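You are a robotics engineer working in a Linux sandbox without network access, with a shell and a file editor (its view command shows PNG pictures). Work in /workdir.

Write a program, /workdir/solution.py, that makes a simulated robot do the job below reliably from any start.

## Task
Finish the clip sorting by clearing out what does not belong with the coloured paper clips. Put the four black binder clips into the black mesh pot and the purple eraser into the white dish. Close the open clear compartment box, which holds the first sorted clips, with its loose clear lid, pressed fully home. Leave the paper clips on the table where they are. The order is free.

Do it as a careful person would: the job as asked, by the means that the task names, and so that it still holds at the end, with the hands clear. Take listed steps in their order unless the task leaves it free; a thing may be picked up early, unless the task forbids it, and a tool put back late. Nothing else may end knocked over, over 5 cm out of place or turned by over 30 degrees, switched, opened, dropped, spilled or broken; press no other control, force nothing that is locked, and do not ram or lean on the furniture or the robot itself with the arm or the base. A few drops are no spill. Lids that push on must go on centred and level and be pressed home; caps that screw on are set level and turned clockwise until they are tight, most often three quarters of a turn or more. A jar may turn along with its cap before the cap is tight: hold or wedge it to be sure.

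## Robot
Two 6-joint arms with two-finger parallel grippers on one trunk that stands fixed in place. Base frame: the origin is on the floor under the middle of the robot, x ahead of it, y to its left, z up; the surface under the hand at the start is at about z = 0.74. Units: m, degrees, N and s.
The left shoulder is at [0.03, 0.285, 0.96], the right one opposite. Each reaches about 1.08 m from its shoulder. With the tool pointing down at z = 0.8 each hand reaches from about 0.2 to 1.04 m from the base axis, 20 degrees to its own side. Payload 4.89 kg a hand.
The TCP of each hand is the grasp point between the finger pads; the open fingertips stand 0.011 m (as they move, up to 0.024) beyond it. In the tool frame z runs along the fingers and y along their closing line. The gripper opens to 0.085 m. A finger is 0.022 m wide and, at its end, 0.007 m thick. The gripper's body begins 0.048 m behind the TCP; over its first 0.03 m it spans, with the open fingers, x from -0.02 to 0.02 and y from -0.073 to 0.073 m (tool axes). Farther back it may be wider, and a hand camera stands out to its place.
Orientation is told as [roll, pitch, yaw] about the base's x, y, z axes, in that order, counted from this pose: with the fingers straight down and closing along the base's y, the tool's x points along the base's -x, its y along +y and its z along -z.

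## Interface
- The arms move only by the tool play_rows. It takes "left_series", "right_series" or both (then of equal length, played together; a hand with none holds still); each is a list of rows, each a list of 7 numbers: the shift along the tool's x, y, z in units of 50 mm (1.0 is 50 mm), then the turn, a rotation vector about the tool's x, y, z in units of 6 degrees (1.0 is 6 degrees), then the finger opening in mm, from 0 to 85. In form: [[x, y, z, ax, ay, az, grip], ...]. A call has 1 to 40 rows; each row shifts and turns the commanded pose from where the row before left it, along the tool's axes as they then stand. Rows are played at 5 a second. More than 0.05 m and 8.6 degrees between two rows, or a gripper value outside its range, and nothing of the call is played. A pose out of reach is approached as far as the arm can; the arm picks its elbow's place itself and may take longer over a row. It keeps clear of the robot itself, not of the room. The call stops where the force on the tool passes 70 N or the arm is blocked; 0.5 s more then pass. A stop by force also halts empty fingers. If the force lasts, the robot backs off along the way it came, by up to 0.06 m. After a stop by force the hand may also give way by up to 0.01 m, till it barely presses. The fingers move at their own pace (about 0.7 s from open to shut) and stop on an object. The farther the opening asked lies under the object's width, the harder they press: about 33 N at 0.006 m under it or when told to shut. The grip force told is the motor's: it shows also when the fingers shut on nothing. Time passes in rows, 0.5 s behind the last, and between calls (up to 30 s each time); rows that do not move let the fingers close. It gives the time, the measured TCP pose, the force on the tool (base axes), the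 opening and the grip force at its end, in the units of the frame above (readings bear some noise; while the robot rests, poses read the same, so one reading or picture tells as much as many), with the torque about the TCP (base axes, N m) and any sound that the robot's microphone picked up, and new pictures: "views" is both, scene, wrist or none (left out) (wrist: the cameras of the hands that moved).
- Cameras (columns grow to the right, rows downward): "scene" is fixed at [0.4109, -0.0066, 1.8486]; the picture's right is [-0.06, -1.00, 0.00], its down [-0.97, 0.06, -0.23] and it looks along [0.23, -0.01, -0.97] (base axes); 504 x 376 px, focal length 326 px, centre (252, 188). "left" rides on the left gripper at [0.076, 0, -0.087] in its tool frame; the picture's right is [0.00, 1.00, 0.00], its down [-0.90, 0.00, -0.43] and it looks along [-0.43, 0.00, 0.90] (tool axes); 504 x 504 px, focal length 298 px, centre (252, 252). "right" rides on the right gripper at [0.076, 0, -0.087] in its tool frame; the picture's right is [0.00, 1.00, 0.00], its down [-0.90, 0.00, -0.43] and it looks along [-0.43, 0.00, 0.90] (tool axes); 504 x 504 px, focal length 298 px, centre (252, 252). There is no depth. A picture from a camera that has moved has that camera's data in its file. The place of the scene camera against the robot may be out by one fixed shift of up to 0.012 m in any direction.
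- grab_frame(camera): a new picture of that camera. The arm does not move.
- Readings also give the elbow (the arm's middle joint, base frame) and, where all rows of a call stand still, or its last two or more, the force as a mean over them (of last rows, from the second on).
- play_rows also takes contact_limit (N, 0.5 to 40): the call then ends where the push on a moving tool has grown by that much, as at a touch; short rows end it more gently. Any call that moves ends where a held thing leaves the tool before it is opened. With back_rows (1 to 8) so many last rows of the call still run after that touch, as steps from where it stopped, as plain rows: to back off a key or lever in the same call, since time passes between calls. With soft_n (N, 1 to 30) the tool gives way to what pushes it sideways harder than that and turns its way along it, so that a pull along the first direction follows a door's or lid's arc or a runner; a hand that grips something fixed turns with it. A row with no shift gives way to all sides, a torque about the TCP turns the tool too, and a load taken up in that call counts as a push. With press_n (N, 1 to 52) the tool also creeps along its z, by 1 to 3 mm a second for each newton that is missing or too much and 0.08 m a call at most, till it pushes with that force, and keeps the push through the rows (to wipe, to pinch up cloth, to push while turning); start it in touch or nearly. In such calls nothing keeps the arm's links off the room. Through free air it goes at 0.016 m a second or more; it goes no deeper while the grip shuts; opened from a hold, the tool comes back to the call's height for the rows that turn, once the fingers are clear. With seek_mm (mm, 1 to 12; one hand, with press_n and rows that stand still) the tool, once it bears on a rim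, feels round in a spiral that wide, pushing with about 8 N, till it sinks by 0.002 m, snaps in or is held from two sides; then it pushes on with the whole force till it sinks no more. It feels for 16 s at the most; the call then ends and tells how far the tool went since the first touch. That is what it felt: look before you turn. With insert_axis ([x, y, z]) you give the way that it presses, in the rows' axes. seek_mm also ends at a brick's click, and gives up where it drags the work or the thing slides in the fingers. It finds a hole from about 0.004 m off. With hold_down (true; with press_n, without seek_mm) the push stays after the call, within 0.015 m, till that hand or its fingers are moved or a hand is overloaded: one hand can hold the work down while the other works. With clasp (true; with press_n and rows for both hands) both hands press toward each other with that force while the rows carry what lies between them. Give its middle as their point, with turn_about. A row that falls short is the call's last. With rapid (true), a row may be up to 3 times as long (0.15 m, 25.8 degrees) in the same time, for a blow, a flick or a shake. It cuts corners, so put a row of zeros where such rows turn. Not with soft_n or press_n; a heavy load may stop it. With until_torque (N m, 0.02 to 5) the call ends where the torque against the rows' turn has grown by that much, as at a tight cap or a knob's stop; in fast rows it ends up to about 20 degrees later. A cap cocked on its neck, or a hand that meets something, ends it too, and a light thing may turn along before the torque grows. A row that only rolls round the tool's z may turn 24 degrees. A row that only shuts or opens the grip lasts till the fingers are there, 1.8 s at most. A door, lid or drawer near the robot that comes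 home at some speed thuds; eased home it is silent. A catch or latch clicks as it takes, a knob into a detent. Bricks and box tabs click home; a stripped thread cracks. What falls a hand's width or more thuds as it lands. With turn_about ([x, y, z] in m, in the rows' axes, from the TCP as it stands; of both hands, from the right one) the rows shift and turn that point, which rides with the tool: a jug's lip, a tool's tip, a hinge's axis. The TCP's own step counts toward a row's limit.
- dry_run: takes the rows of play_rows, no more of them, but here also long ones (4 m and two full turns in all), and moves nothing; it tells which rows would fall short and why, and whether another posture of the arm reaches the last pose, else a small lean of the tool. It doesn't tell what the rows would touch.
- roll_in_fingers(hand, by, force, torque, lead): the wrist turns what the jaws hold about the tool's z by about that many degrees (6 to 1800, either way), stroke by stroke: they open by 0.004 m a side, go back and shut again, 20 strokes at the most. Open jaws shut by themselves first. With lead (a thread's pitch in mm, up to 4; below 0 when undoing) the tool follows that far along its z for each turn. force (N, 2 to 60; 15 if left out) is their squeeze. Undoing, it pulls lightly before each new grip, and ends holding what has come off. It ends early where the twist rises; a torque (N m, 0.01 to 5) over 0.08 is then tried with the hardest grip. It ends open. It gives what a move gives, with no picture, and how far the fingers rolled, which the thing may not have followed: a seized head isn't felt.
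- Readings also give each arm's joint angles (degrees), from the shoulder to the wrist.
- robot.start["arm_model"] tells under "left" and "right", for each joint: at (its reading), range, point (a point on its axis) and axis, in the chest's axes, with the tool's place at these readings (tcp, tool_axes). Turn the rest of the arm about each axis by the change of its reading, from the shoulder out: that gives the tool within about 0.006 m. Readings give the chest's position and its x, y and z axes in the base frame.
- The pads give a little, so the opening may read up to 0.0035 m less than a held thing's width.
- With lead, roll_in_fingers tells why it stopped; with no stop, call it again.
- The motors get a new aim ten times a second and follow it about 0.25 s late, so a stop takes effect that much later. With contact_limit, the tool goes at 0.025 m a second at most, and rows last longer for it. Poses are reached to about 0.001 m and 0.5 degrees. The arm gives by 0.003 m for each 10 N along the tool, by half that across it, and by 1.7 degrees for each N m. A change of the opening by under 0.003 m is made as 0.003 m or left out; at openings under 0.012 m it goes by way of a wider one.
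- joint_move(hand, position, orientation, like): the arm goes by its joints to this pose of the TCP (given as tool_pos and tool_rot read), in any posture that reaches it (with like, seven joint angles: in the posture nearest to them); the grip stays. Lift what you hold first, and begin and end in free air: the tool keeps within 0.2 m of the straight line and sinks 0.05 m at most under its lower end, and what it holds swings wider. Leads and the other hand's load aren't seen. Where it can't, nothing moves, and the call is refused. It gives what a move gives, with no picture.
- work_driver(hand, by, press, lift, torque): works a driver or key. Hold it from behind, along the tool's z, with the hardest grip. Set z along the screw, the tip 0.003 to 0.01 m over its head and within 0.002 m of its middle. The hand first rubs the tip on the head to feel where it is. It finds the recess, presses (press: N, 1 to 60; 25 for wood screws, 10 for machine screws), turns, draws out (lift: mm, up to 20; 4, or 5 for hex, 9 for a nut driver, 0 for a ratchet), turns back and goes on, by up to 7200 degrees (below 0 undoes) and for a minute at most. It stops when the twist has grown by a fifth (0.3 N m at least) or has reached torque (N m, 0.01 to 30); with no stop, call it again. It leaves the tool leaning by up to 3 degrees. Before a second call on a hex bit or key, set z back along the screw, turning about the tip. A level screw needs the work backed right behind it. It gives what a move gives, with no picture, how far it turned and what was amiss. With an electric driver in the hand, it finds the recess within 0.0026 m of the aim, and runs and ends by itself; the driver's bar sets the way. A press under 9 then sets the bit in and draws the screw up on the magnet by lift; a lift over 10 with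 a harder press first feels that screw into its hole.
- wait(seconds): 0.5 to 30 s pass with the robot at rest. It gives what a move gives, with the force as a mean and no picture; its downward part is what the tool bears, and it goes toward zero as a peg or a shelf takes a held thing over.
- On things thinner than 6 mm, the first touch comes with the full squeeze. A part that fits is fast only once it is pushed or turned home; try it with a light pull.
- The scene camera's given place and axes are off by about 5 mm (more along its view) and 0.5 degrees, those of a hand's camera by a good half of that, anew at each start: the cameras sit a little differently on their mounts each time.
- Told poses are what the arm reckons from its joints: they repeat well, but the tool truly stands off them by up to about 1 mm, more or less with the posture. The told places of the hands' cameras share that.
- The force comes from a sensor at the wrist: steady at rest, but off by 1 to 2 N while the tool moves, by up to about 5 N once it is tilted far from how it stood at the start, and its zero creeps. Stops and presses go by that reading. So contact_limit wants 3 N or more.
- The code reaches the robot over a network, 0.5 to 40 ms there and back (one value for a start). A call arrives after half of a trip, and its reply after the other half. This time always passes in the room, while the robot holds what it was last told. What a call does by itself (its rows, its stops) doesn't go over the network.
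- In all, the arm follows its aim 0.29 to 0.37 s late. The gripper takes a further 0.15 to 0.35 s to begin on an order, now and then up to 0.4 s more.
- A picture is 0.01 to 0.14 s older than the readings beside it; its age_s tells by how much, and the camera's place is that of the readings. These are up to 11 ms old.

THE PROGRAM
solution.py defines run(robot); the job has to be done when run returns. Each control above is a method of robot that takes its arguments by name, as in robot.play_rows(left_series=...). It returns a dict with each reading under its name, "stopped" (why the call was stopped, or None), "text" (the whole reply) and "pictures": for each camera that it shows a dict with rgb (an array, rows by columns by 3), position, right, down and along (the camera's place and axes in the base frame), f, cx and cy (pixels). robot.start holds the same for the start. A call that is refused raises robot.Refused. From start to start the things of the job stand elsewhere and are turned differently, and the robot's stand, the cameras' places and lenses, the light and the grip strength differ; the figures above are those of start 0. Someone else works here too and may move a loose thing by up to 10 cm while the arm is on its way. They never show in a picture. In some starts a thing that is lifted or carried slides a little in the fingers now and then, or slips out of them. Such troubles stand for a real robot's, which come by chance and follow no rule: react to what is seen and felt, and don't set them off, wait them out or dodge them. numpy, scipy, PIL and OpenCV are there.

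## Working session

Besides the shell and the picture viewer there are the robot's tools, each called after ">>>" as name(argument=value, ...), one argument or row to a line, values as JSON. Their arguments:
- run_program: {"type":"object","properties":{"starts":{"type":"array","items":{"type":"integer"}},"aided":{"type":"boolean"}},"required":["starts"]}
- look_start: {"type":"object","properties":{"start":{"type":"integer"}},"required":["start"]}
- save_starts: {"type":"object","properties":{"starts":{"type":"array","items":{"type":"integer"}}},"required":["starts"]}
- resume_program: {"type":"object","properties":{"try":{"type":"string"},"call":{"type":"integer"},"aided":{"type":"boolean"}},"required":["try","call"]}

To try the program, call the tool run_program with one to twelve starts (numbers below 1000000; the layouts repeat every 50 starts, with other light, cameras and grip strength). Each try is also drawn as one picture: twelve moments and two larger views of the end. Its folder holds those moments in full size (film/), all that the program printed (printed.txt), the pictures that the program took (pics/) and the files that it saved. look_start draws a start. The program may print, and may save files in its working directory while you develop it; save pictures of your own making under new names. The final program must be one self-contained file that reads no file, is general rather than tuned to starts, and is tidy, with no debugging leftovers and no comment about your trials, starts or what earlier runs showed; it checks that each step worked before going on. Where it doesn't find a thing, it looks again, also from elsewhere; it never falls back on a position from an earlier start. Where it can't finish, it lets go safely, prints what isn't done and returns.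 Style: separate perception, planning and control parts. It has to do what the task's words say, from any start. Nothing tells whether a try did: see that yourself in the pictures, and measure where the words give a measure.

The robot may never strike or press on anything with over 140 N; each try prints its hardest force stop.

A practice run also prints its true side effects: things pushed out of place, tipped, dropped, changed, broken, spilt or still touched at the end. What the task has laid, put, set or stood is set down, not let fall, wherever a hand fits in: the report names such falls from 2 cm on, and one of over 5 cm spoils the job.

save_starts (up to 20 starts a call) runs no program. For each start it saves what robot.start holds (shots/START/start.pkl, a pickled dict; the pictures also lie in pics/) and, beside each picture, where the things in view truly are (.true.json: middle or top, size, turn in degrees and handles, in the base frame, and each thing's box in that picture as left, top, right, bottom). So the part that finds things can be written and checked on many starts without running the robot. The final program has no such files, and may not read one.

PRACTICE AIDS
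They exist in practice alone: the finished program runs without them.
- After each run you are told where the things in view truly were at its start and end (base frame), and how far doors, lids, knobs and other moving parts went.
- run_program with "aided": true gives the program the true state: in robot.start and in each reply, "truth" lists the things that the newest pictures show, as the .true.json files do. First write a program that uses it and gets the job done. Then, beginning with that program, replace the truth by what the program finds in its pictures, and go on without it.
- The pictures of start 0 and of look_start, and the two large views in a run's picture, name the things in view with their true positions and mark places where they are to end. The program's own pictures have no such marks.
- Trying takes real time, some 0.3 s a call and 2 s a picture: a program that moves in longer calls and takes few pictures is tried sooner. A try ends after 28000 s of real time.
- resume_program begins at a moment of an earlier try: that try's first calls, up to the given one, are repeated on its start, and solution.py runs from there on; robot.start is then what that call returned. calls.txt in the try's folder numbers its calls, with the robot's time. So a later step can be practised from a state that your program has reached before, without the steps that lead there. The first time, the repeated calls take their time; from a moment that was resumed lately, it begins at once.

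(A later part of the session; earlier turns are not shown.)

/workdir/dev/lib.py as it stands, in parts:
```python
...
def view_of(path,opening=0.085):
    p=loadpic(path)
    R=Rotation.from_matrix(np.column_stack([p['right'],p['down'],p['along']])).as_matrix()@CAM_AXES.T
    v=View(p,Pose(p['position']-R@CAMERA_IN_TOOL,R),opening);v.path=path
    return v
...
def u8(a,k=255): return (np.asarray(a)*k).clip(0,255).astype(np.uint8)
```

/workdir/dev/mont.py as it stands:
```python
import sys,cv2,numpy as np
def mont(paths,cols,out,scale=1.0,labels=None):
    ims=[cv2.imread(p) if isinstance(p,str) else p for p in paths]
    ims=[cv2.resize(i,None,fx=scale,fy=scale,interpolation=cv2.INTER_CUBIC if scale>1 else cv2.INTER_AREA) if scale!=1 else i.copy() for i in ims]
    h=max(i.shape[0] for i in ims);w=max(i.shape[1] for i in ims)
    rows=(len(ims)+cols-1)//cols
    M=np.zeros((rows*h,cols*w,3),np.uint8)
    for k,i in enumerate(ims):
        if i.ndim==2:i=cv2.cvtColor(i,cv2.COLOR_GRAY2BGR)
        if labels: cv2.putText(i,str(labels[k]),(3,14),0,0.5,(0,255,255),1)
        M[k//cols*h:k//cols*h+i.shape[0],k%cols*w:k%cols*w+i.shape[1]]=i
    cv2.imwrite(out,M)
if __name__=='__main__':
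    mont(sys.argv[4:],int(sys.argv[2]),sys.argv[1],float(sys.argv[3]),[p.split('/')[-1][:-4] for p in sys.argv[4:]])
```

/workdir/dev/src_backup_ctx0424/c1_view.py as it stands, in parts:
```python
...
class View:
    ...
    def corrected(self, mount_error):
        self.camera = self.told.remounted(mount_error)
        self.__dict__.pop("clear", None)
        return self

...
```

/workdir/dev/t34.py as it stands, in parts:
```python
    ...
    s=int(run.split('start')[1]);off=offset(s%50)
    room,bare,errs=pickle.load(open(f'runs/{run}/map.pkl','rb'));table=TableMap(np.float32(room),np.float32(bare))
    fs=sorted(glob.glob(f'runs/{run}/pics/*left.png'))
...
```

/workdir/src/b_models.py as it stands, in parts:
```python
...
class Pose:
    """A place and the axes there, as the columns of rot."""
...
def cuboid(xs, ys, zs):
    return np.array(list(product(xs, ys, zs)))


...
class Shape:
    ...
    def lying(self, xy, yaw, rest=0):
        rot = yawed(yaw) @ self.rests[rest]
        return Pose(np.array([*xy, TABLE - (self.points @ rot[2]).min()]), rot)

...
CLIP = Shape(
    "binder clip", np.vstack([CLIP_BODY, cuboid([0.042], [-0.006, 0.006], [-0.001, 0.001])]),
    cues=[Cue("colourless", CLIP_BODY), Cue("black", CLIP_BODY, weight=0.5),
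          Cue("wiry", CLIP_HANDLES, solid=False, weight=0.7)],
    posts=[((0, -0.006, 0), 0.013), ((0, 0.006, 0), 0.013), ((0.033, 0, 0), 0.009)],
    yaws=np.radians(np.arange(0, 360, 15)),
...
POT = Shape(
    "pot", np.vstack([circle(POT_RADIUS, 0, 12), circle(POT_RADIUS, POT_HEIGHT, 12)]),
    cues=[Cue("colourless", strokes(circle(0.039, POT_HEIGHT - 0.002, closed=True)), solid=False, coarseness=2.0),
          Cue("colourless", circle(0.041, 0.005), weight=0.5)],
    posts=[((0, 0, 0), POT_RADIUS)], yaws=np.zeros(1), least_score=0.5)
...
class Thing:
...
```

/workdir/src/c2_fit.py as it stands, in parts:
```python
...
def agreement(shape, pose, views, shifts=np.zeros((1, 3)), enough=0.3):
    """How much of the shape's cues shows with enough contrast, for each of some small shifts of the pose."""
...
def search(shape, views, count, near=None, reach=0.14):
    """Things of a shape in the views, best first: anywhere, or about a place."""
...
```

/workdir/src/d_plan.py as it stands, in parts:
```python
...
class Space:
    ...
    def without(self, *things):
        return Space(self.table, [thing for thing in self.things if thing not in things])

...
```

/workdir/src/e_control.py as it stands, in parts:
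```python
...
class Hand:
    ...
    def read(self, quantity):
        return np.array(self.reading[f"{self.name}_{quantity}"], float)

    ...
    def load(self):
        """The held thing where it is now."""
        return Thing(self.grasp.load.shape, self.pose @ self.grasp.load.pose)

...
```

```bash
cd /workdir; ls runs/059_start409/pics | head -80; sed -n 120,150p runs/059_start409/log.txt | cut -c1-200; grep -h "find_again pot\|find_again None" runs/059_*/log.txt | awk '{print $2,$3}' | sort | uniq -c
```

```text
000_left.json
000_left.png
000_right.json
000_right.png
000_scene.json
000_scene.png
006_left.json
006_left.png
008_left.json
008_left.png
011_left.json
011_left.png
013_left.json
013_left.png
015_left.json
015_left.png
018_left.json
018_left.png
021_left.json
021_left.png
023_left.json
023_left.png
029_right.json
029_right.png
032_right.json
032_right.png
034_right.json
034_right.png
036_right.json
036_right.png
039_right.json
039_right.png
041_right.json
041_right.png
044_right.json
044_right.png
046_right.json
046_right.png
051_left.json
051_left.png
053_left.json
053_left.png
056_left.json
056_left.png
063_left.json
063_left.png
066_left.json
066_left.png
082_right.json
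082_right.png
088_right.json
088_right.png
091_right.json
091_right.png
095_right.json
095_right.png
100_right.json
100_right.png
102_right.json
102_right.png
108_right.json
108_right.png
110_right.json
110_right.png
114_right.json
114_right.png
117_right.json
117_right.png
121_right.json
121_right.png
124_right.json
124_right.png
127_right.json
127_right.png
132_right.json
132_right.png
134_right.json
134_right.png
145_left.json
145_left.png
search pot [] 0.0s
find_again pot 0.49 [0.5564, -0.1777, 0.74] [0.0, 0.0, 0.0] moved [-1.2 -0.3  0. ] 0.1s
  #78 t183.3 r rows2  [0.547, -0.1801, 0.838] [0.0, 0.0, 14.8] w0.0369 F[0.3, 1.0, 0.1] M[-0.14, 0.04, 0.0]  
  #79 t185.2 r rows6  [0.5472, -0.1802, 0.8841] [0.0, 0.0, 14.8] w0.0369 F[0.1, 0.3, -1.2] M[-0.04, 0.03, -0.01]  
  #80 t187.0 r rows2  [0.5472, -0.1802, 0.8841] [0.0, 0.0, 14.8] w0.0853 F[0.1, 0.4, -1.0] M[-0.05, 0.01, -0.02]  
  #81 pic right
search binder clip [] 0.9s
plan_pick binder clip 0.93 [0.7635, 0.0879, 0.7469] [134.3, 8.0, -0.0] -> side -1.0 w0.032 c0.0/0.0 axis[ 0.  0. -1.] relay None slide None 0.1s
plan_path [[0.61, -0.1, 0.89], [0.7, 0.01, 0.89], [0.76, 0.09, 0.81]] 0.2s
  #82 t195.0 r rows31  [0.7619, 0.0891, 0.8106] [0.0, 0.0, 134.3] w0.0853 F[-0.7, 0.7, -0.4] M[-0.09, -0.11, 0.0]  
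  #83 pic right
find_again binder clip 0.82 [0.7635, 0.0888, 0.7469] [134.3, 8.0, 0.0] moved [-0.   0.9  0. ] 0.1s
  #84 t196.4 r rows3  [0.7627, 0.0898, 0.7923] [0.0, 0.0, 134.2] w0.0481 F[-0.7, 1.1, -0.9] M[-0.14, -0.1, 0.01]  
  #85 t199.9 r rows14 {'contact_limit': 4.0} [0.7627, 0.0899, 0.7663] [0.0, 0.0, 134.2] w0.0481 F[-0.3, 0.9, 0.0] M[-0.14, -0.05, 0.01]  
  #86 t202.2 r rows2  [0.7627, 0.0899, 0.7665] [-0.1, 0.0, 134.2] w0.032 F[-0.6, 1.1, 0.1] M[-0.16, -0.07, 0.0]  
  #87 t204.0 r rows6  [0.7632, 0.0896, 0.8103] [0.0, 0.0, 134.2] w0.032 F[0.1, 0.8, -1.0] M[-0.12, 0.01, -0.02]  
  #88 pic right
find_in_hand binder clip 0.96 [0.7642, 0.0891, 0.7916] [134.2, 7.3, -0.0] slid [-0.2 -0.6 -0.8] [-0.  -0.8  0.1] 0.2s
plan_path [[0.7, 0.01, 0.89], [0.62, -0.1, 0.89], [0.56, -0.19, 0.88]] 0.2s
  #89 t209.3 r rows21  [0.5635, -0.1872, 0.8829] [0.2, 0.1, 120.1] w0.032 F[0.5, 1.0, -0.9] M[-0.13, 0.09, 0.01]  
  #90 pic right
find_in_hand binder clip 0.60 [0.5639, -0.1875, 0.8639] [120.4, 7.3, 0.2] slid [-0.7  0.1  0.4] [-0.  -0.  -0.2] 0.1s
search pot [([0.55, -0.18], 0.74)] 0.1s
find_again pot 0.74 [0.5532, -0.1791, 0.74] [0.0, 0.0, 0.0] moved [-4.4 -1.7  0. ] 0.1s
  #91 t210.4 r rows1  [0.5589, -0.1887, 0.8828] [0.2, 0.1, 120.1] w0.032 F[0.2, 0.8, -0.3] M[-0.1, 0.03, -0.01]  
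  #92 t213.8 r rows14 {'contact_limit': 3} [0.5593, -0.1887, 0.8369] [0.2, 0.1, 120.1] w0.032 F[0.0, 0.9, 0.2] M[-0.11, -0.03, 0.01]  
  #93 pic right
find_in_hand binder clip 0.56 [0.5595, -0.1892, 0.8178] [120.1, 6.8, 0.2] slid [0.1 0.3 0.1] [ 0.  -0.5  0.3] 0.1s
search pot [] 0.1s
find_again None 0.1s
  #94 t216.0 r rows6  [0.5591, -0.1888, 0.8819] [0.2, 0.1, 120.1] w0.032 F[0.0, 1.0, -1.2] M[-0.11, 0.0, -0.02]  
      9 None 0.1s
      1 pot 0.44
      2 pot 0.45
      1 pot 0.47
      1 pot 0.49
      1 pot 0.50
      1 pot 0.52
      1 pot 0.58
      1 pot 0.59
      2 pot 0.63
      1 pot 0.64
      1 pot 0.65
      2 pot 0.67
      1 pot 0.69
      1 pot 0.70
      1 pot 0.72
      2 pot 0.74
      2 pot 0.75
      2 pot 0.77
      1 pot 0.78
      4 pot 0.79
      1 pot 0.80
      1 pot 0.81
      4 pot 0.82
      9 pot 0.83
      5 pot 0.84
      6 pot 0.85
      3 pot 0.86
     10 pot 0.87
      2 pot 0.88
      1 pot 0.90
      1 pot 0.91
      1 pot 0.92
```

```bash
cd /workdir; python3 -c "
from PIL import Image
ims=[Image.open(f'runs/059_start409/pics/{n}_right.png') for n in ('091','095','100','102','108','110')]
W=Image.new('RGB',(504*3,504*2))
for i,m in enumerate(ims): W.paste(m,((i%3)*504,(i//3)*504))
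W.save('view/potlow.png')"; grep -n -B4 "find_again None" runs/059_*/log.txt | cut -c1-190
```

```text
runs/059_start400/log.txt-66-find_again pot 0.65 [0.611, -0.232, 0.74] [0.0, 0.0, 0.0] moved [1.1 2.  0. ] 0.1s
runs/059_start400/log.txt-67-  #42 t110.8 l rows21 {'contact_limit': 4.0} [0.5406, -0.0609, 0.8726] [0.0, 0.0, 90.0] w0.0851 F[-0.3, 0.0, 0.0] M[0.0, -0.04, 0.0]  
runs/059_start400/log.txt-68-  #43 pic left
runs/059_start400/log.txt-69-search pot [] 0.1s
runs/059_start400/log.txt:70:find_again None 0.1s
--
runs/059_start401/log.txt-168-find_again pot 0.82 [0.6425, -0.1514, 0.74] [0.0, 0.0, 0.0] moved [ 1.1 -0.8  0. ] 0.1s
runs/059_start401/log.txt-169-  #106 t259.7 l rows20 {'contact_limit': 4.0} [0.6736, 0.0009, 0.8728] [-0.2, 0.2, 33.2] w0.0853 F[0.6, -0.2, 0.3] M[0.03, 0.07, 0.01]  
runs/059_start401/log.txt-170-  #107 pic left
runs/059_start401/log.txt-171-search pot [] 0.0s
runs/059_start401/log.txt:172:find_again None 0.1s
--
runs/059_start406/log.txt-127-find_again pot 0.90 [0.5806, -0.1795, 0.74] [0.0, 0.0, 0.0] moved [-0.7 -0.4  0. ] 0.1s
runs/059_start406/log.txt-128-  #83 t202.2 r rows21 {'contact_limit': 4.0} [0.5639, -0.0277, 0.8717] [0.3, 0.1, 125.4] w0.0852 F[0.0, 0.4, 0.6] M[-0.05, 0.0, 0.01]  
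runs/059_start406/log.txt-129-  #84 pic right
runs/059_start406/log.txt-130-search pot [] 0.0s
runs/059_start406/log.txt:131:find_again None 0.1s
--
runs/059_start407/log.txt-164-  #106 t239.7 r rows14 {'contact_limit': 3} [0.5346, -0.3529, 0.8367] [0.1, 0.0, 142.5] w0.032 F[0.1, -1.1, -0.3] M[0.19, 0.02, 0.01]  
runs/059_start407/log.txt-165-  #107 pic right
runs/059_start407/log.txt-166-find_in_hand binder clip 0.53 [0.5352, -0.3555, 0.8185] [142.4, 6.6, 0.2] slid [0.4 0.1 0.2] [ 0.  -0.7  0.5] 0.1s
runs/059_start407/log.txt-167-search pot [] 0.0s
runs/059_start407/log.txt:168:find_again None 0.1s
--
runs/059_start407/log.txt-176-  #112 t247.4 r rows14 {'contact_limit': 3} [0.5353, -0.3521, 0.8363] [0.1, 0.0, 142.5] w0.032 F[-0.4, -0.5, -0.1] M[0.08, -0.09, 0.0]  
runs/059_start407/log.txt-177-  #113 pic right
runs/059_start407/log.txt-178-find_in_hand binder clip 0.56 [0.536, -0.355, 0.8184] [142.4, 6.4, 0.2] slid [ 0.4  0.3 -0.3] [ 0.  -1.1  0.1] 0.1s
runs/059_start407/log.txt-179-search pot [] 0.0s
runs/059_start407/log.txt:180:find_again None 0.1s
--
runs/059_start409/log.txt-66-find_again pot 0.50 [0.5577, -0.1795, 0.74] [0.0, 0.0, 0.0] moved [-0.2 -1.5  0. ] 0.1s
runs/059_start409/log.txt-67-  #42 t109.4 l rows21 {'contact_limit': 4.0} [0.5912, -0.0103, 0.8729] [-0.1, 0.1, 90.1] w0.0853 F[0.0, 0.0, 0.3] M[0.02, -0.02, -0.02]  
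runs/059_start409/log.txt-68-  #43 pic left
runs/059_start409/log.txt-69-search pot [] 0.0s
runs/059_start409/log.txt:70:find_again None 0.1s
--
runs/059_start409/log.txt-145-  #92 t213.8 r rows14 {'contact_limit': 3} [0.5593, -0.1887, 0.8369] [0.2, 0.1, 120.1] w0.032 F[0.0, 0.9, 0.2] M[-0.11, -0.03, 0.01]  
runs/059_start409/log.txt-146-  #93 pic right
runs/059_start409/log.txt-147-find_in_hand binder clip 0.56 [0.5595, -0.1892, 0.8178] [120.1, 6.8, 0.2] slid [0.1 0.3 0.1] [ 0.  -0.5  0.3] 0.1s
runs/059_start409/log.txt-148-search pot [] 0.1s
runs/059_start409/log.txt:149:find_again None 0.1s
--
runs/059_start409/log.txt-157-  #98 t221.6 r rows14 {'contact_limit': 3} [0.5601, -0.1894, 0.8372] [0.2, 0.1, 120.1] w0.032 F[-0.3, 1.1, -0.7] M[-0.16, -0.05, -0.01]  
runs/059_start409/log.txt-158-  #99 pic right
runs/059_start409/log.txt-159-find_in_hand binder clip 0.56 [0.5604, -0.19, 0.8182] [119.9, 6.8, 0.2] slid [ 0.6  0.1 -0.1] [-0.  -0.7  0.2] 0.1s
runs/059_start409/log.txt-160-search pot [] 0.1s
runs/059_start409/log.txt:161:find_again None 0.1s
--
runs/059_start409/log.txt-169-  #104 t229.3 r rows14 {'contact_limit': 3} [0.5605, -0.189, 0.8371] [0.2, 0.1, 120.1] w0.032 F[0.0, 0.9, -0.3] M[-0.1, 0.0, 0.0]  
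runs/059_start409/log.txt-170-  #105 pic right
runs/059_start409/log.txt-171-find_in_hand binder clip 0.56 [0.5608, -0.1894, 0.8176] [119.8, 6.7, 0.2] slid [0.7 0.3 0.2] [ 0.  -0.7  0. ] 0.1s
runs/059_start409/log.txt-172-search pot [] 0.1s
runs/059_start409/log.txt:173:find_again None 0.1s
```

View /workdir/view/potlow.png

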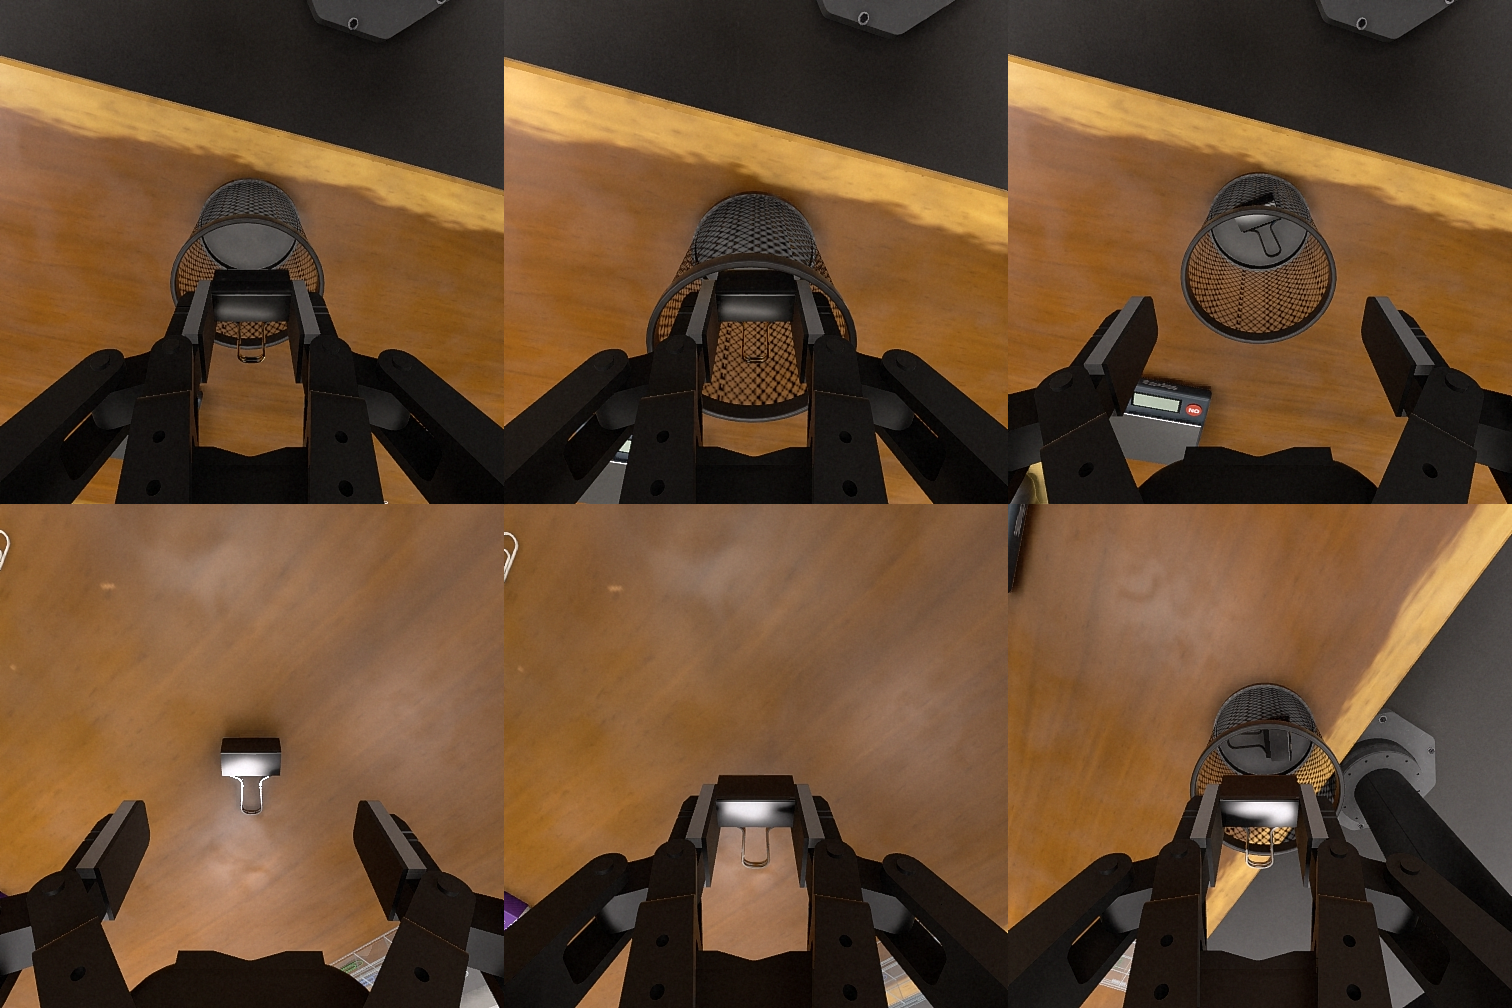

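```bash
cd /workdir; cat dev/lowpics.py | head -60; cat dev/lib.py; cat dev/missed.py; sed -n 1,190p src/c1_view.py
```

```text
import glob,json,sys
for j in sorted(glob.glob(f'/workdir/runs/{sys.argv[1]}/pics/*.json')):
    d=json.load(open(j))
    if d['position'][2]<1.02: print(j.split('/')[-1][:-5], d['position'],end='; ')
import sys,glob,time; sys.path.insert(0,'/workdir/dev')
from common import *
from mont import mont
exec(''.join(open(f).read() for f in sorted(glob.glob('/workdir/src/*.py')) if f.split('/')[-1][0] in 'abcd'))
CAMERA_IN_TOOL=np.array([0.076,0,-0.087])
CAM_AXES=Rotation.from_matrix(np.column_stack([[0,1,0],[-0.902,0,-0.432],[-0.432,0,0.902]])).as_matrix()
def view_of(path,opening=0.085):
    p=loadpic(path)
    R=Rotation.from_matrix(np.column_stack([p['right'],p['down'],p['along']])).as_matrix()@CAM_AXES.T
    v=View(p,Pose(p['position']-R@CAMERA_IN_TOOL,R),opening);v.path=path
    return v
def thing_of(t):
    c=np.array(t['centre']);y=np.radians(t.get('yaw',0));n=t['name']
    if n=='binder clip':
        y+=np.pi/2;return Thing(CLIP,CLIP.lying(c[:2]-0.016*np.array([np.cos(y),np.sin(y)]),y))
    sh={'eraser':ERASER,'pen pot':POT,'weighing dish':DISH,'compartment box':BOX,'box lid':LID}.get(n)
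    if sh is BOX: c=c+0.003*np.array([np.cos(y),np.sin(y),0])
    return Thing(sh,sh.lying(c[:2],y)) if sh else None
def true_things(s):
    T=[x for x in map(thing_of,truth(s%50)) if x]
    if not any(t.shape is LID for t in T): T.append(Thing(LID,LID.lying(np.array([0.54,-0.06])+offset(s%50)[:2],np.pi/2)))
    return T
def draw(v,things,k=2):
    im=cv2.resize(v.rgb[...,::-1],None,fx=k,fy=k,interpolation=cv2.INTER_CUBIC)
    for t in things:
        for c in t.shape.cues:
            uv=((v.camera.project(t.pose.apply(c.points))+0.5)*k-0.5)*8
            if c.solid: cv2.polylines(im,[cv2.convexHull(np.int32(uv))],True,(0,255,0),1,cv2.LINE_AA,3)
            else: cv2.polylines(im,list(np.int32(uv).reshape(-1,2,2)),False,(255,0,0),1,cv2.LINE_AA,3)
    return im
def zoom(v,t,r=0.07,n=400,others=(),bare=False):
    c=t.points.mean(0);uv=v.camera.project(c);h=v.camera.scale(c)*r;k=n/(2*h)
    im=cv2.warpAffine(v.rgb,np.array([[1/k,0,uv[0]-h],[0,1/k,uv[1]-h]]),(n,n),flags=cv2.INTER_CUBIC|cv2.WARP_INVERSE_MAP)[...,::-1].copy()
    for q in (() if bare else (t,*others)):
        for c in q.shape.cues:
            p=(v.camera.project(q.pose.apply(c.points))-uv+h)*k*8
            if c.solid: cv2.polylines(im,[cv2.convexHull(np.int32(p))],True,(0,255,0),1,cv2.LINE_AA,3)
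            else: cv2.polylines(im,list(np.int32(p).reshape(-1,2,2)),False,(255,0,0),1,cv2.LINE_AA,3)
    return im
def u8(a,k=255): return (np.asarray(a)*k).clip(0,255).astype(np.uint8)
import sys
from lib import *
run=sys.argv[1];lo,hi=int(sys.argv[2]),int(sys.argv[3])
for f in sorted(glob.glob(f'/workdir/runs/{run}/pics/*.png')):
    n=int(f.split('/')[-1][:3])
    if lo<=n<=hi and 'scene' not in f:
        v=view_of(f)
        print(f.split('/')[-1],v.tool.pos.round(3),[(t.xy.round(3).tolist(),round(float(t.score),2)) for t in search(CLIP,[v],5) if t.score>0.75])
# ==================================================================== perception

CELL = 0.002                                # size of a pixel in maps of the table
MAP_CORNER, MAP_SIZE = np.array([0.1, -0.8]), (600, 800)
MAP_POINTS = np.dstack([*(MAP_CORNER[:, None, None] + CELL * np.indices(MAP_SIZE)), np.full(MAP_SIZE, TABLE)])


def blur(image, sigma):
    return cv2.GaussianBlur(np.float32(image), (0, 0), sigma)


def sample(image, uv):
    """Values of an image between its pixels; zero outside it."""
    rows = np.float32(uv).reshape(-1, uv.shape[-2], 2)
    return cv2.remap(image, rows, None, cv2.INTER_LINEAR).reshape(uv.shape[:-1])


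def ramp(values, start, end):
    return np.clip((values - start) / (end - start), 0, 1)


def disc(radius):
    return cv2.getStructuringElement(cv2.MORPH_ELLIPSE, (2 * round(radius) + 1,) * 2)


@dataclass
class Camera:
    """A pinhole camera; its axes are the picture's right, its down and the line of sight."""
    pose: Pose
    focal: float
    centre: np.ndarray

    def project(self, points):
        local = (points - self.pose.pos) @ self.pose.rot
        return self.centre + self.focal * local[..., :2] / np.maximum(local[..., 2:], 1e-3)

    def on_plane(self, uv, height):
        ray = ((uv - self.centre) / self.focal) @ self.pose.rot[:, :2].T + self.pose.rot[:, 2]
        return self.pose.pos + ray * (height - self.pose.pos[2]) / np.minimum(ray[..., 2:], -0.05)

    def scale(self, point):
        """Pixels to the metre at a point."""
        return self.focal / max((point - self.pose.pos) @ self.pose.rot[:, 2], 0.03)

    def remounted(self, error):
        """The camera as it truly sits, given the shift and turn of its mount."""
        return Camera(self.pose @ Pose(error[:3], turn(error[3:])), self.focal, self.centre)


class View:
    """A picture from a hand's camera."""

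    def __init__(self, picture, tool, opening):
        axes = np.column_stack([picture["right"], picture["down"], picture["along"]])
        self.told = Camera(Pose(np.array(picture["position"]), Rotation.from_matrix(axes).as_matrix()),
                           picture["f"], np.array([picture["cx"], picture["cy"]]) - 0.5)
        self.camera, self.tool, self.opening = self.told, tool, opening
        self.rgb = np.asarray(picture["rgb"], np.uint8)

    def corrected(self, mount_error):
        self.camera = self.told.remounted(mount_error)
        self.__dict__.pop("clear", None)
        return self

    def silhouette(self, points):
        mask = np.zeros(self.rgb.shape[:2], np.uint8)
        return cv2.fillConvexPoly(mask, cv2.convexHull(np.int32(self.camera.project(points).round())), 1) > 0

    @cached_property
    def clear(self):
        """1 where the hand itself is not in the way."""
        hand = np.any([self.silhouette(self.tool.apply(block)) for block in hand_blocks(self.opening)], axis=0)
        return np.float32(~ndimage.binary_dilation(hand, iterations=2))

    def without(self, *things):
        """The same view, with what some things cover of it left out."""
        mask = np.zeros(self.rgb.shape[:2], np.uint8)
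        for thing in things:
            for cue in thing.shape.cues:
                uv = np.int32(self.camera.project(thing.pose.apply(cue.points)).round())
                if cue.solid:
                    cv2.fillConvexPoly(mask, cv2.convexHull(uv), 1)
                else:
                    cv2.polylines(mask, list(uv.reshape(-1, 2, 2)), False, 1)
        view = copy(self)
        view.clear = self.clear * (1 - cv2.dilate(mask, disc(3)))
        return view

    def from_above(self, image, points=MAP_POINTS):
        """An image laid out on a grid of points."""
        return sample(image, self.camera.project(points))

    @cached_property
    def pixels_per_mm(self):
        return self.camera.scale(self.camera.on_plane(self.camera.centre, TABLE)) / 1000

    @property
    def low(self):
        return blur(self.rgb, 0.6).min(2)

    @property
    def high(self):
        return blur(self.rgb, 0.6).max(2)

    def _relative(self, tone):
        """A tone over its usual level on the table nearby."""
        step = max(round(6 * self.pixels_per_mm), 3)
        coarse, clear = tone[step // 2::step, step // 2::step], self.clear[step // 2::step, step // 2::step] > 0
        coarse = np.where(clear, coarse, np.percentile(coarse[clear], 60))
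        return tone / (5 + cv2.resize(np.float32(cv2.medianBlur(np.uint8(coarse), 31)), tone.shape[::-1]))

    def _ridges(self, image, operation):
        return cv2.morphologyEx(image, operation, disc(max(2.5 * self.pixels_per_mm, 2)))

    @property
    def brightness(self):
        high = self.high
        return high / np.median(high[self.clear > 0])

    @cached_property
    def colourless(self):
        return ramp(self._relative(self.high - self.low), 0.75, 0.25)

    @cached_property
    def black(self):
        return self.colourless * ramp(self.brightness, 1.0, 0.6)

    @cached_property
    def white(self):
        return ramp(self.low / (self.high + 5), 0.58, 0.76) * ramp(self.brightness, 0.55, 0.9)

    @cached_property
    def purple(self):
        red, green, blue = np.moveaxis(blur(self.rgb, 0.8), 2, 0)
        return ramp((red - green) / (blue + 20), -0.04, 0.04) * ramp((blue - green) / (blue + 20), 0.05, 0.3)

    @cached_property
    def purple_or_white(self):
        return np.maximum(self.purple, self.white)

    @cached_property
    def light_lines(self):
        return np.tanh(self._ridges(self.low, cv2.MORPH_TOPHAT) / 35)

    @cached_property
    def wiry(self):
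        return np.maximum(self.light_lines, np.tanh(5 * self._ridges(self.brightness, cv2.MORPH_BLACKHAT)))

    def grain(self, sigma):
        """The table's texture at one scale, seen from above, and where it is in sight."""
        seen = self.from_above(cv2.erode(self.clear, disc(6), borderValue=0))
        shade = seen * self.from_above(np.log(np.float32(self.rgb[..., :2]).mean(2) + 10))
        fine, coarse = (blur(shade, s) / (blur(seen, s) + 1e-4) for s in (sigma, 3 * sigma))
        return np.tanh((fine - coarse) / 0.02) * seen, seen


def likeness(first, second, sigma):
    """Local correlation of two views' grain."""
    (a, a_seen), (b, b_seen) = first, second
    both = a_seen * b_seen
    power = np.sqrt(blur(a * a * both, sigma) * blur(b * b * both, sigma)) + 0.01
    return both * (blur(both, sigma) > 0.6) * blur(a * b * both, sigma) / power


def mount_error(views):
    """How a camera sits off its told place: the error that makes its views of the table agree."""
    spread = np.array([0.003] * 3 + [0.005] * 3)
    error = np.zeros(6)
    for sigma in (3.5, 2.0, 1.2, 0.9):
        grains = [view.corrected(error).grain(sigma) for view in views]
        pairs = []
        for (a, first), (b, second) in combinations(zip(views, grains), 2):
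            weight = likeness(first, second, 4 + 3 * sigma)[::4, ::4] - 0.2
            if (weight > 0).any():
                pairs.append((a, b, first[0], second[0], MAP_POINTS[::4, ::4][weight > 0], weight[weight > 0]))

        def read(view, grain, points, trial):
            uv = view.told.remounted(trial).project(points)
            return sample(grain, ((view.camera.on_plane(uv, TABLE)[:, :2] - MAP_CORNER) / CELL)[:, ::-1])

        def misfit(trial):
            return np.concatenate([weight * (read(a, first, points, trial) - read(b, second, points, trial))
                                   for a, b, first, second, points, weight in pairs] + [trial / spread])

        def slopes(trial):
            return np.column_stack([(misfit(trial + d) - misfit(trial - d)) / (2 * d.sum())
                                    for d in np.diag(spread / 5)])

        error = optimize.least_squares(misfit, error, slopes, x_scale=spread, max_nfev=6).x
    return error
```

```bash
cd /workdir/dev; cat > t53.py <<'E'
from lib import *
import json,re
pos=[];neg=[]
for log in sorted(glob.glob('/workdir/runs/05[679]_*/log.txt')):
    L=open(log).read().split('\n');d=log[:-8]
    pics=sorted(f for f in glob.glob(d+'/pics/*.png') if not f.split('/')[-1].startswith('000'))
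    idx=[i for i,l in enumerate(L) if ' pic ' in l]
    if len(idx)!=len(pics): print('mismatch',d,len(idx),len(pics));continue
    me=pickle.load(open(d+'/map.pkl','rb'))[2] if os.path.exists(d+'/map.pkl') else None
    pot=None;k=0
    for i,l in enumerate(L):
        m=re.match(r'find_again pot \S+ \[(\S+), (\S+),',l)
        if ' pic ' in l:
            f=pics[idx.index(i)]
            if "'contact_limit': 3}" in L[i-1] and 'rows1' in L[i-1] and L[i+1].startswith('find_in_hand binder') and pot is not None:
                w=float(re.search(r' w([\d.]+)',L[i-1]).group(1))
                v=view_of(f,w)
                if me is not None: v.corrected(me[0 if 'left' in f else 1])
                q=re.match(r'find_in_hand binder clip \S+ (\[.*?\]) (\[.*?\])',L[i+1])
                clip=Thing(CLIP,Pose(np.array(eval(q.group(1))),Rotation.from_euler('ZYX',eval(q.group(2)),degrees=True).as_matrix()))
                u=v.without(clip)
                sh=cuboid(*[np.linspace(-0.008,0.008,9)]*2,[0])
                a=agreement(POT,POT.lying(pot,0),[u],sh)
                res=[x for x in L[i+2:i+5] if x.startswith('find_again')][0]
                n=[agreement(POT,POT.lying(pot+r*np.array([np.cos(t),np.sin(t)]),0),[u],sh).max() for r in (0.03,0.05,0.08) for t in np.arange(8)*np.pi/4]
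                pos.append(a.max());neg+=n
                print(f[14:],'%.2f'%a.max(),(sh[a.argmax()][:2]*1000).round(),res[11:20],'neg %.2f'%max(n))
        if m: pot=np.array([float(m.group(1)),float(m.group(2))])
print(np.percentile(pos,[0,5,25,50]),np.percentile(neg,[50,90,99,100]))
E
sed -i '1a import pickle,os' t53.py; python3 t53.py
```

```text
056_start305/pics/094_right.png 0.75 [ 0. -4.] pot 0.79  neg 0.31
056_start305/pics/115_right.png 0.53 [4. 2.] pot 0.54  neg 0.33
056_start305/pics/133_right.png 0.78 [0. 0.] pot 0.77  neg 0.38
056_start305/pics/165_left.png 0.77 [-2.  2.] pot 0.78  neg 0.23
056_start305/pics/171_left.png 0.81 [-2.  2.] pot 0.81  neg 0.25
056_start305/pics/178_left.png 0.79 [-2.  2.] pot 0.82  neg 0.24
056_start305/pics/246_left.png 0.80 [-2.  0.] pot 0.85  neg 0.18
056_start342/pics/090_right.png 0.64 [ 2. -2.] pot 0.66  neg 0.35
056_start342/pics/108_right.png 0.80 [-2. -2.] pot 0.85  neg 0.29
056_start342/pics/132_right.png 0.83 [0. 0.] pot 0.84  neg 0.27
056_start342/pics/154_left.png 0.75 [-2. -2.] pot 0.80  neg 0.33
056_start352/pics/089_right.png 0.63 [0. 2.] pot 0.78  neg 0.18
056_start352/pics/110_right.png 0.88 [0. 0.] pot 0.87  neg 0.23
056_start352/pics/128_right.png 0.82 [-2.  0.] pot 0.84  neg 0.18
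056_start352/pics/150_left.png 0.87 [0. 2.] pot 0.87  neg 0.27
056_start355/pics/094_right.png 0.67 [ 0. -4.] pot 0.71  neg 0.26
056_start355/pics/115_right.png 0.64 [2. 2.] pot 0.68  neg 0.34
056_start355/pics/135_right.png 0.76 [-2. -2.] pot 0.82  neg 0.20
056_start355/pics/166_left.png 0.75 [-2.  4.] pot 0.77  neg 0.20
056_start370/pics/088_right.png 0.88 [0. 0.] pot 0.87  neg 0.30
056_start370/pics/107_right.png 0.56 [-2.  2.] pot 0.63  neg 0.16
056_start370/pics/127_right.png 0.83 [0. 0.] pot 0.83  neg 0.25
056_start370/pics/147_right.png 0.81 [-2.  0.] pot 0.81  neg 0.19
056_start376/pics/090_right.png 0.77 [ 0. -2.] pot 0.82  neg 0.25
056_start376/pics/108_right.png 0.88 [0. 0.] pot 0.88  neg 0.27
056_start376/pics/126_right.png 0.88 [0. 0.] pot 0.89  neg 0.26
056_start376/pics/146_right.png 0.85 [0. 0.] pot 0.85  neg 0.23
056_start377/pics/219_right.png 0.80 [-2.  0.] pot 0.83  neg 0.20
056_start377/pics/285_right.png 0.87 [0. 0.] pot 0.88  neg 0.33
056_start377/pics/302_right.png 0.69 [2. 2.] pot 0.72  neg 0.22
056_start377/pics/319_right.png 0.44 [6. 2.] pot 0.48  neg 0.28
056_start378/pics/106_left.png 0.88 [0. 0.] pot 0.88  neg 0.21
056_start378/pics/129_left.png 0.73 [0. 2.] pot 0.78  neg 0.18
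056_start378/pics/153_right.png 0.78 [2. 2.] pot 0.75  neg 0.22
056_start378/pics/173_left.png 0.86 [0. 0.] pot 0.86  neg 0.17
056_start392/pics/092_right.png 0.64 [ 2. -4.] pot 0.68  neg 0.30
056_start392/pics/113_right.png 0.76 [0. 2.] pot 0.75  neg 0.27
056_start392/pics/132_right.png 0.81 [-2.  0.] pot 0.84  neg 0.19
056_start392/pics/153_left.png 0.70 [ 0. -4.] pot 0.76  neg 0.33
056_start395/pics/096_right.png 0.88 [0. 0.] pot 0.88  neg 0.24
056_start395/pics/114_right.png 0.87 [0. 0.] pot 0.87  neg 0.18
056_start395/pics/132_right.png 0.86 [2. 0.] pot 0.84  neg 0.21
056_start395/pics/153_left.png 0.62 [2. 0.] pot 0.65  neg 0.21
057_start305/pics/092_left.png 0.77 [-2.  0.] pot 0.78  neg 0.18
057_start305/pics/114_right.png 0.42 [0. 2.] pot 0.46  neg 0.31
057_start305/pics/133_right.png 0.62 [-2. -2.] pot 0.67  neg 0.24
057_start342/pics/091_right.png 0.52 [ 2. -2.] pot 0.57  neg 0.34
057_start342/pics/111_left.png 0.65 [-2. -2.] pot 0.67  neg 0.23
057_start342/pics/131_right.png 0.78 [0. 0.] pot 0.78  neg 0.41
057_start342/pics/152_left.png 0.72 [ 0. -4.] pot 0.73  neg 0.33
057_start376/pics/091_right.png 0.89 [ 0. -2.] pot 0.88  neg 0.19
057_start376/pics/111_right.png 0.88 [0. 2.] pot 0.87  neg 0.29
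057_start376/pics/130_right.png 0.54 [ 2. -2.] pot 0.62  neg 0.21
057_start376/pics/149_right.png 0.77 [-2.  2.] pot 0.80  neg 0.22
057_start395/pics/098_right.png 0.88 [0. 0.] pot 0.88  neg 0.15
057_start395/pics/117_right.png 0.85 [0. 0.] pot 0.86  neg 0.40
057_start395/pics/135_right.png 0.81 [2. 0.] pot 0.81  neg 0.25
057_start395/pics/153_right.png 0.81 [2. 0.] pot 0.80  neg 0.29
059_start400/pics/095_right.png 0.86 [0. 0.] pot 0.87  neg 0.21
059_start400/pics/115_left.png 0.88 [0. 2.] pot 0.87  neg 0.21
059_start400/pics/133_left.png 0.88 [0. 0.] pot 0.88  neg 0.20
059_start400/pics/152_left.png 0.41 [2. 2.] pot 0.45  neg 0.26
059_start401/pics/120_right.png 0.56 [-2.  2.] pot 0.58  neg 0.24
059_start401/pics/144_left.png 0.84 [2. 0.] pot 0.83  neg 0.27
059_start401/pics/166_right.png 0.88 [0. 0.] pot 0.88  neg 0.21
059_start401/pics/188_left.png 0.76 [0. 2.] pot 0.75  neg 0.24
059_start403/pics/090_right.png 0.56 [ 0. -4.] pot 0.63  neg 0.24
059_start403/pics/108_right.png 0.87 [0. 0.] pot 0.87  neg 0.27
059_start403/pics/129_right.png 0.87 [-2.  0.] pot 0.86  neg 0.24
059_start403/pics/196_left.png 0.82 [0. 0.] pot 0.82  neg 0.24
059_start406/pics/093_right.png 0.87 [-2.  0.] pot 0.85  neg 0.26
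059_start406/pics/118_right.png 0.63 [ 2. -4.] pot 0.67  neg 0.19
059_start406/pics/142_right.png 0.57 [4. 2.] pot 0.64  neg 0.26
059_start406/pics/162_right.png 0.84 [2. 0.] pot 0.84  neg 0.28
059_start407/pics/089_right.png 0.84 [0. 0.] pot 0.83  neg 0.23
059_start407/pics/109_right.png 0.37 [-2.  0.] pot 0.45  neg 0.27
059_start407/pics/130_right.png 0.38 [ 4. -2.] None 0.1s neg 0.19
059_start407/pics/136_right.png 0.35 [ 2. -2.] None 0.1s neg 0.20
059_start407/pics/143_right.png 0.44 [ 2. -2.] pot 0.59  neg 0.20
059_start407/pics/209_right.png 0.85 [0. 0.] pot 0.85  neg 0.21
059_start409/pics/095_right.png 0.46 [-2.  0.] pot 0.49  neg 0.18
059_start409/pics/114_right.png 0.37 [2. 0.] None 0.1s neg 0.30
059_start409/pics/121_right.png 0.34 [ 0. -2.] None 0.1s neg 0.28
059_start409/pics/127_right.png 0.35 [ 0. -2.] None 0.1s neg 0.30
059_start409/pics/197_right.png 0.46 [-4.  0.] pot 0.47  neg 0.18
059_start409/pics/214_right.png 0.68 [-2.  0.] pot 0.70  neg 0.18
059_start409/pics/236_left.png 0.87 [0. 0.] pot 0.87  neg 0.22
[0.3415019  0.37243248 0.6317657  0.78082666] [0.11191509 0.20576918 0.3014669  0.41294175]
```

```bash
cd /workdir; python3 -c "
import sys;sys.path.insert(0,'dev')
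from lib import *
fs=['059_start409/pics/114_right','059_start407/pics/130_right','059_start400/pics/152_left','059_start400/pics/133_left']
rows=[]
for f in fs:
    v=view_of('runs/'+f+'.png',0.032)
    a=v.rgb[...,::-1];b=cv2.cvtColor(u8(v.colourless*(0.4+0.6*v.clear)),cv2.COLOR_GRAY2BGR)
    rows.append(np.vstack([a,b])[:, 50:454])
cv2.imwrite('view/potlow2.png',np.hstack(rows))"
```

```text
(no output)
```

View /workdir/view/potlow2.png

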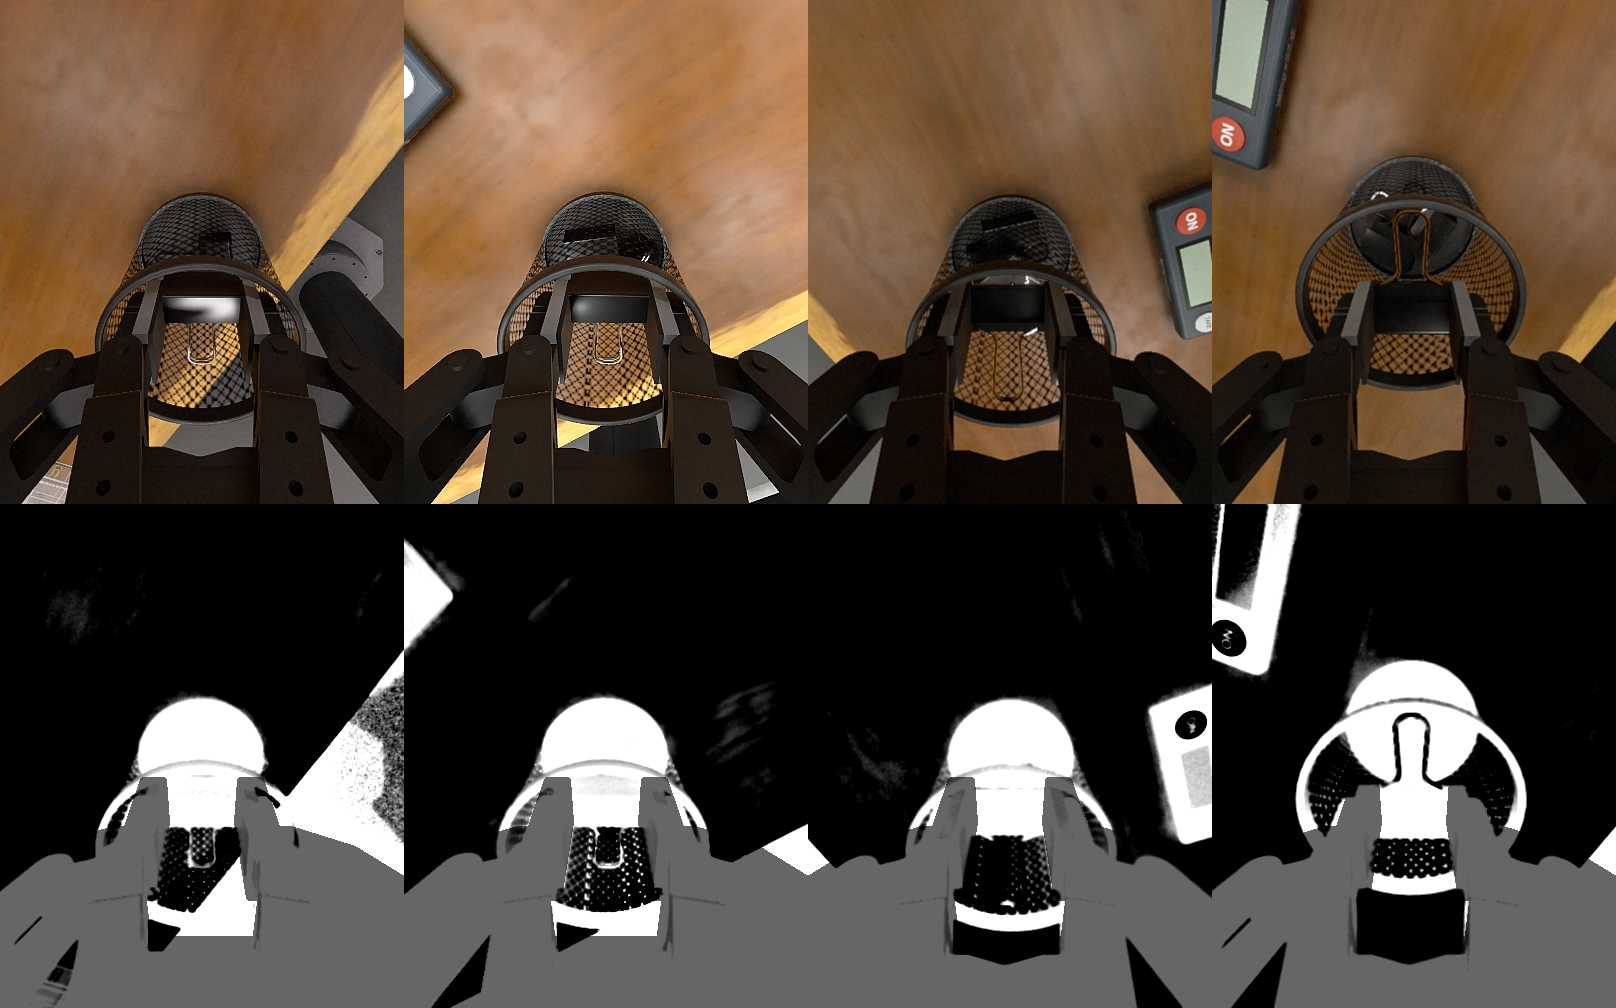

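```bash
cd /workdir/dev; python3 - <<'E'
s=open('t53.py').read()
s=s.replace("a=agreement(POT,POT.lying(pot,0),[u],sh)","import dataclasses as D;S=[D.replace(POT,cues=[c]) for c in POT.cues];a=[agreement(x,POT.lying(pot,0),[u],sh).max() for x in S]")
s=s.replace("n=[agreement(POT,POT.lying(pot+r*np.array([np.cos(t),np.sin(t)]),0),[u],sh).max() for r in (0.03,0.05,0.08) for t in np.arange(8)*np.pi/4]","n=[[agreement(x,POT.lying(pot+r*np.array([np.cos(t),np.sin(t)]),0),[u],sh).max() for x in S] for r in (0.02,0.03,0.05,0.08) for t in np.arange(8)*np.pi/4]")
s=s.replace("pos.append(a.max())","pos.append(a)")
s=s.replace("""print(f[14:],'%.2f'%a.max(),(sh[a.argmax()][:2]*1000).round(),res[11:20],'neg %.2f'%max(n))""","if min(a)<0.6: print(f[14:],np.round(a,2),res[11:20],np.max(n,0).round(2))")
s=s.replace("print(np.percentile(pos,[0,5,25,50]),np.percentile(neg,[50,90,99,100]))","print(np.percentile(pos,[0,5,25,50],axis=0).round(2),np.percentile(np.max(pos,1),[0,5,25,50]).round(2),np.percentile(neg,[50,90,99,100],axis=0).round(2),sep='\\n')")
open('t54.py','w').write(s)
E
python3 t54.py; cat ../src/a_head.py
```

```text
056_start305/pics/115_right.png [0.53 0.85] pot 0.54  [0.53 0.41]
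056_start342/pics/090_right.png [0.59 0.9 ] pot 0.66  [0.52 0.3 ]
056_start352/pics/089_right.png [0.52 0.89] pot 0.78  [0.31 0.31]
056_start355/pics/094_right.png [0.55 0.92] pot 0.71  [0.5  0.27]
056_start355/pics/115_right.png [0.5  0.86] pot 0.68  [0.55 0.32]
056_start370/pics/107_right.png [0.4  0.88] pot 0.63  [0.24 0.34]
056_start377/pics/302_right.png [0.6  0.85] pot 0.72  [0.36 0.31]
056_start377/pics/319_right.png [0.38 0.9 ] pot 0.48  [0.41 0.33]
056_start392/pics/092_right.png [0.52 0.9 ] pot 0.68  [0.52 0.31]
056_start392/pics/153_left.png [0.57 0.87] pot 0.76  [0.51 0.3 ]
056_start395/pics/153_left.png [0.51 0.89] pot 0.65  [0.44 0.37]
057_start305/pics/114_right.png [0.35 0.88] pot 0.46  [0.46 0.42]
057_start305/pics/133_right.png [0.52 0.85] pot 0.67  [0.4  0.34]
057_start342/pics/091_right.png [0.5  0.94] pot 0.57  [0.6  0.33]
057_start342/pics/111_left.png [0.55 0.91] pot 0.67  [0.42 0.32]
057_start342/pics/152_left.png [0.6  0.91] pot 0.73  [0.59 0.27]
057_start376/pics/130_right.png [0.38 0.94] pot 0.62  [0.35 0.27]
059_start400/pics/152_left.png [0.21 0.93] pot 0.45  [0.41 0.28]
059_start401/pics/120_right.png [0.41 0.91] pot 0.58  [0.4  0.34]
059_start403/pics/090_right.png [0.44 0.95] pot 0.63  [0.41 0.29]
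059_start406/pics/118_right.png [0.56 0.91] pot 0.67  [0.48 0.31]
059_start406/pics/142_right.png [0.43 0.89] pot 0.64  [0.5  0.38]
059_start407/pics/109_right.png [0.23 0.83] pot 0.45  [0.42 0.41]
059_start407/pics/130_right.png [0.21 0.9 ] None 0.1s [0.28 0.33]
059_start407/pics/136_right.png [0.12 0.9 ] None 0.1s [0.28 0.34]
059_start407/pics/143_right.png [0.28 0.89] pot 0.59  [0.31 0.29]
059_start409/pics/095_right.png [0.37 0.86] pot 0.49  [0.32 0.33]
059_start409/pics/114_right.png [0.2  0.94] None 0.1s [0.44 0.33]
059_start409/pics/121_right.png [0.14 0.96] None 0.1s [0.43 0.27]
059_start409/pics/127_right.png [0.15 0.96] None 0.1s [0.44 0.29]
059_start409/pics/197_right.png [0.36 0.87] pot 0.47  [0.31 0.35]
[[0.12 0.71]
 [0.21 0.77]
 [0.52 0.83]
 [0.75 0.85]]
[0.77 0.82 0.86 0.89]
[[0.18 0.11]
 [0.36 0.26]
 [0.49 0.36]
 [0.66 0.43]]
"""Clip sorting: lid onto the box, binder clips into the pot, eraser into the dish.

The parts are: models (shapes of the things and of the hand), perception (pictures
to poses), planning (poses to grasps and paths), control (paths to robot calls) and
the job, which ties them together and checks every step.
Lengths are in metres and angles in radians, in the robot's base frame.
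"""
import re
from contextlib import suppress
from copy import copy
from dataclasses import dataclass, field
from functools import cached_property, partial, reduce
from itertools import combinations, product

import cv2
import numpy as np
from scipy import ndimage, optimize
from scipy.spatial import ConvexHull
from scipy.spatial.transform import Rotation
```

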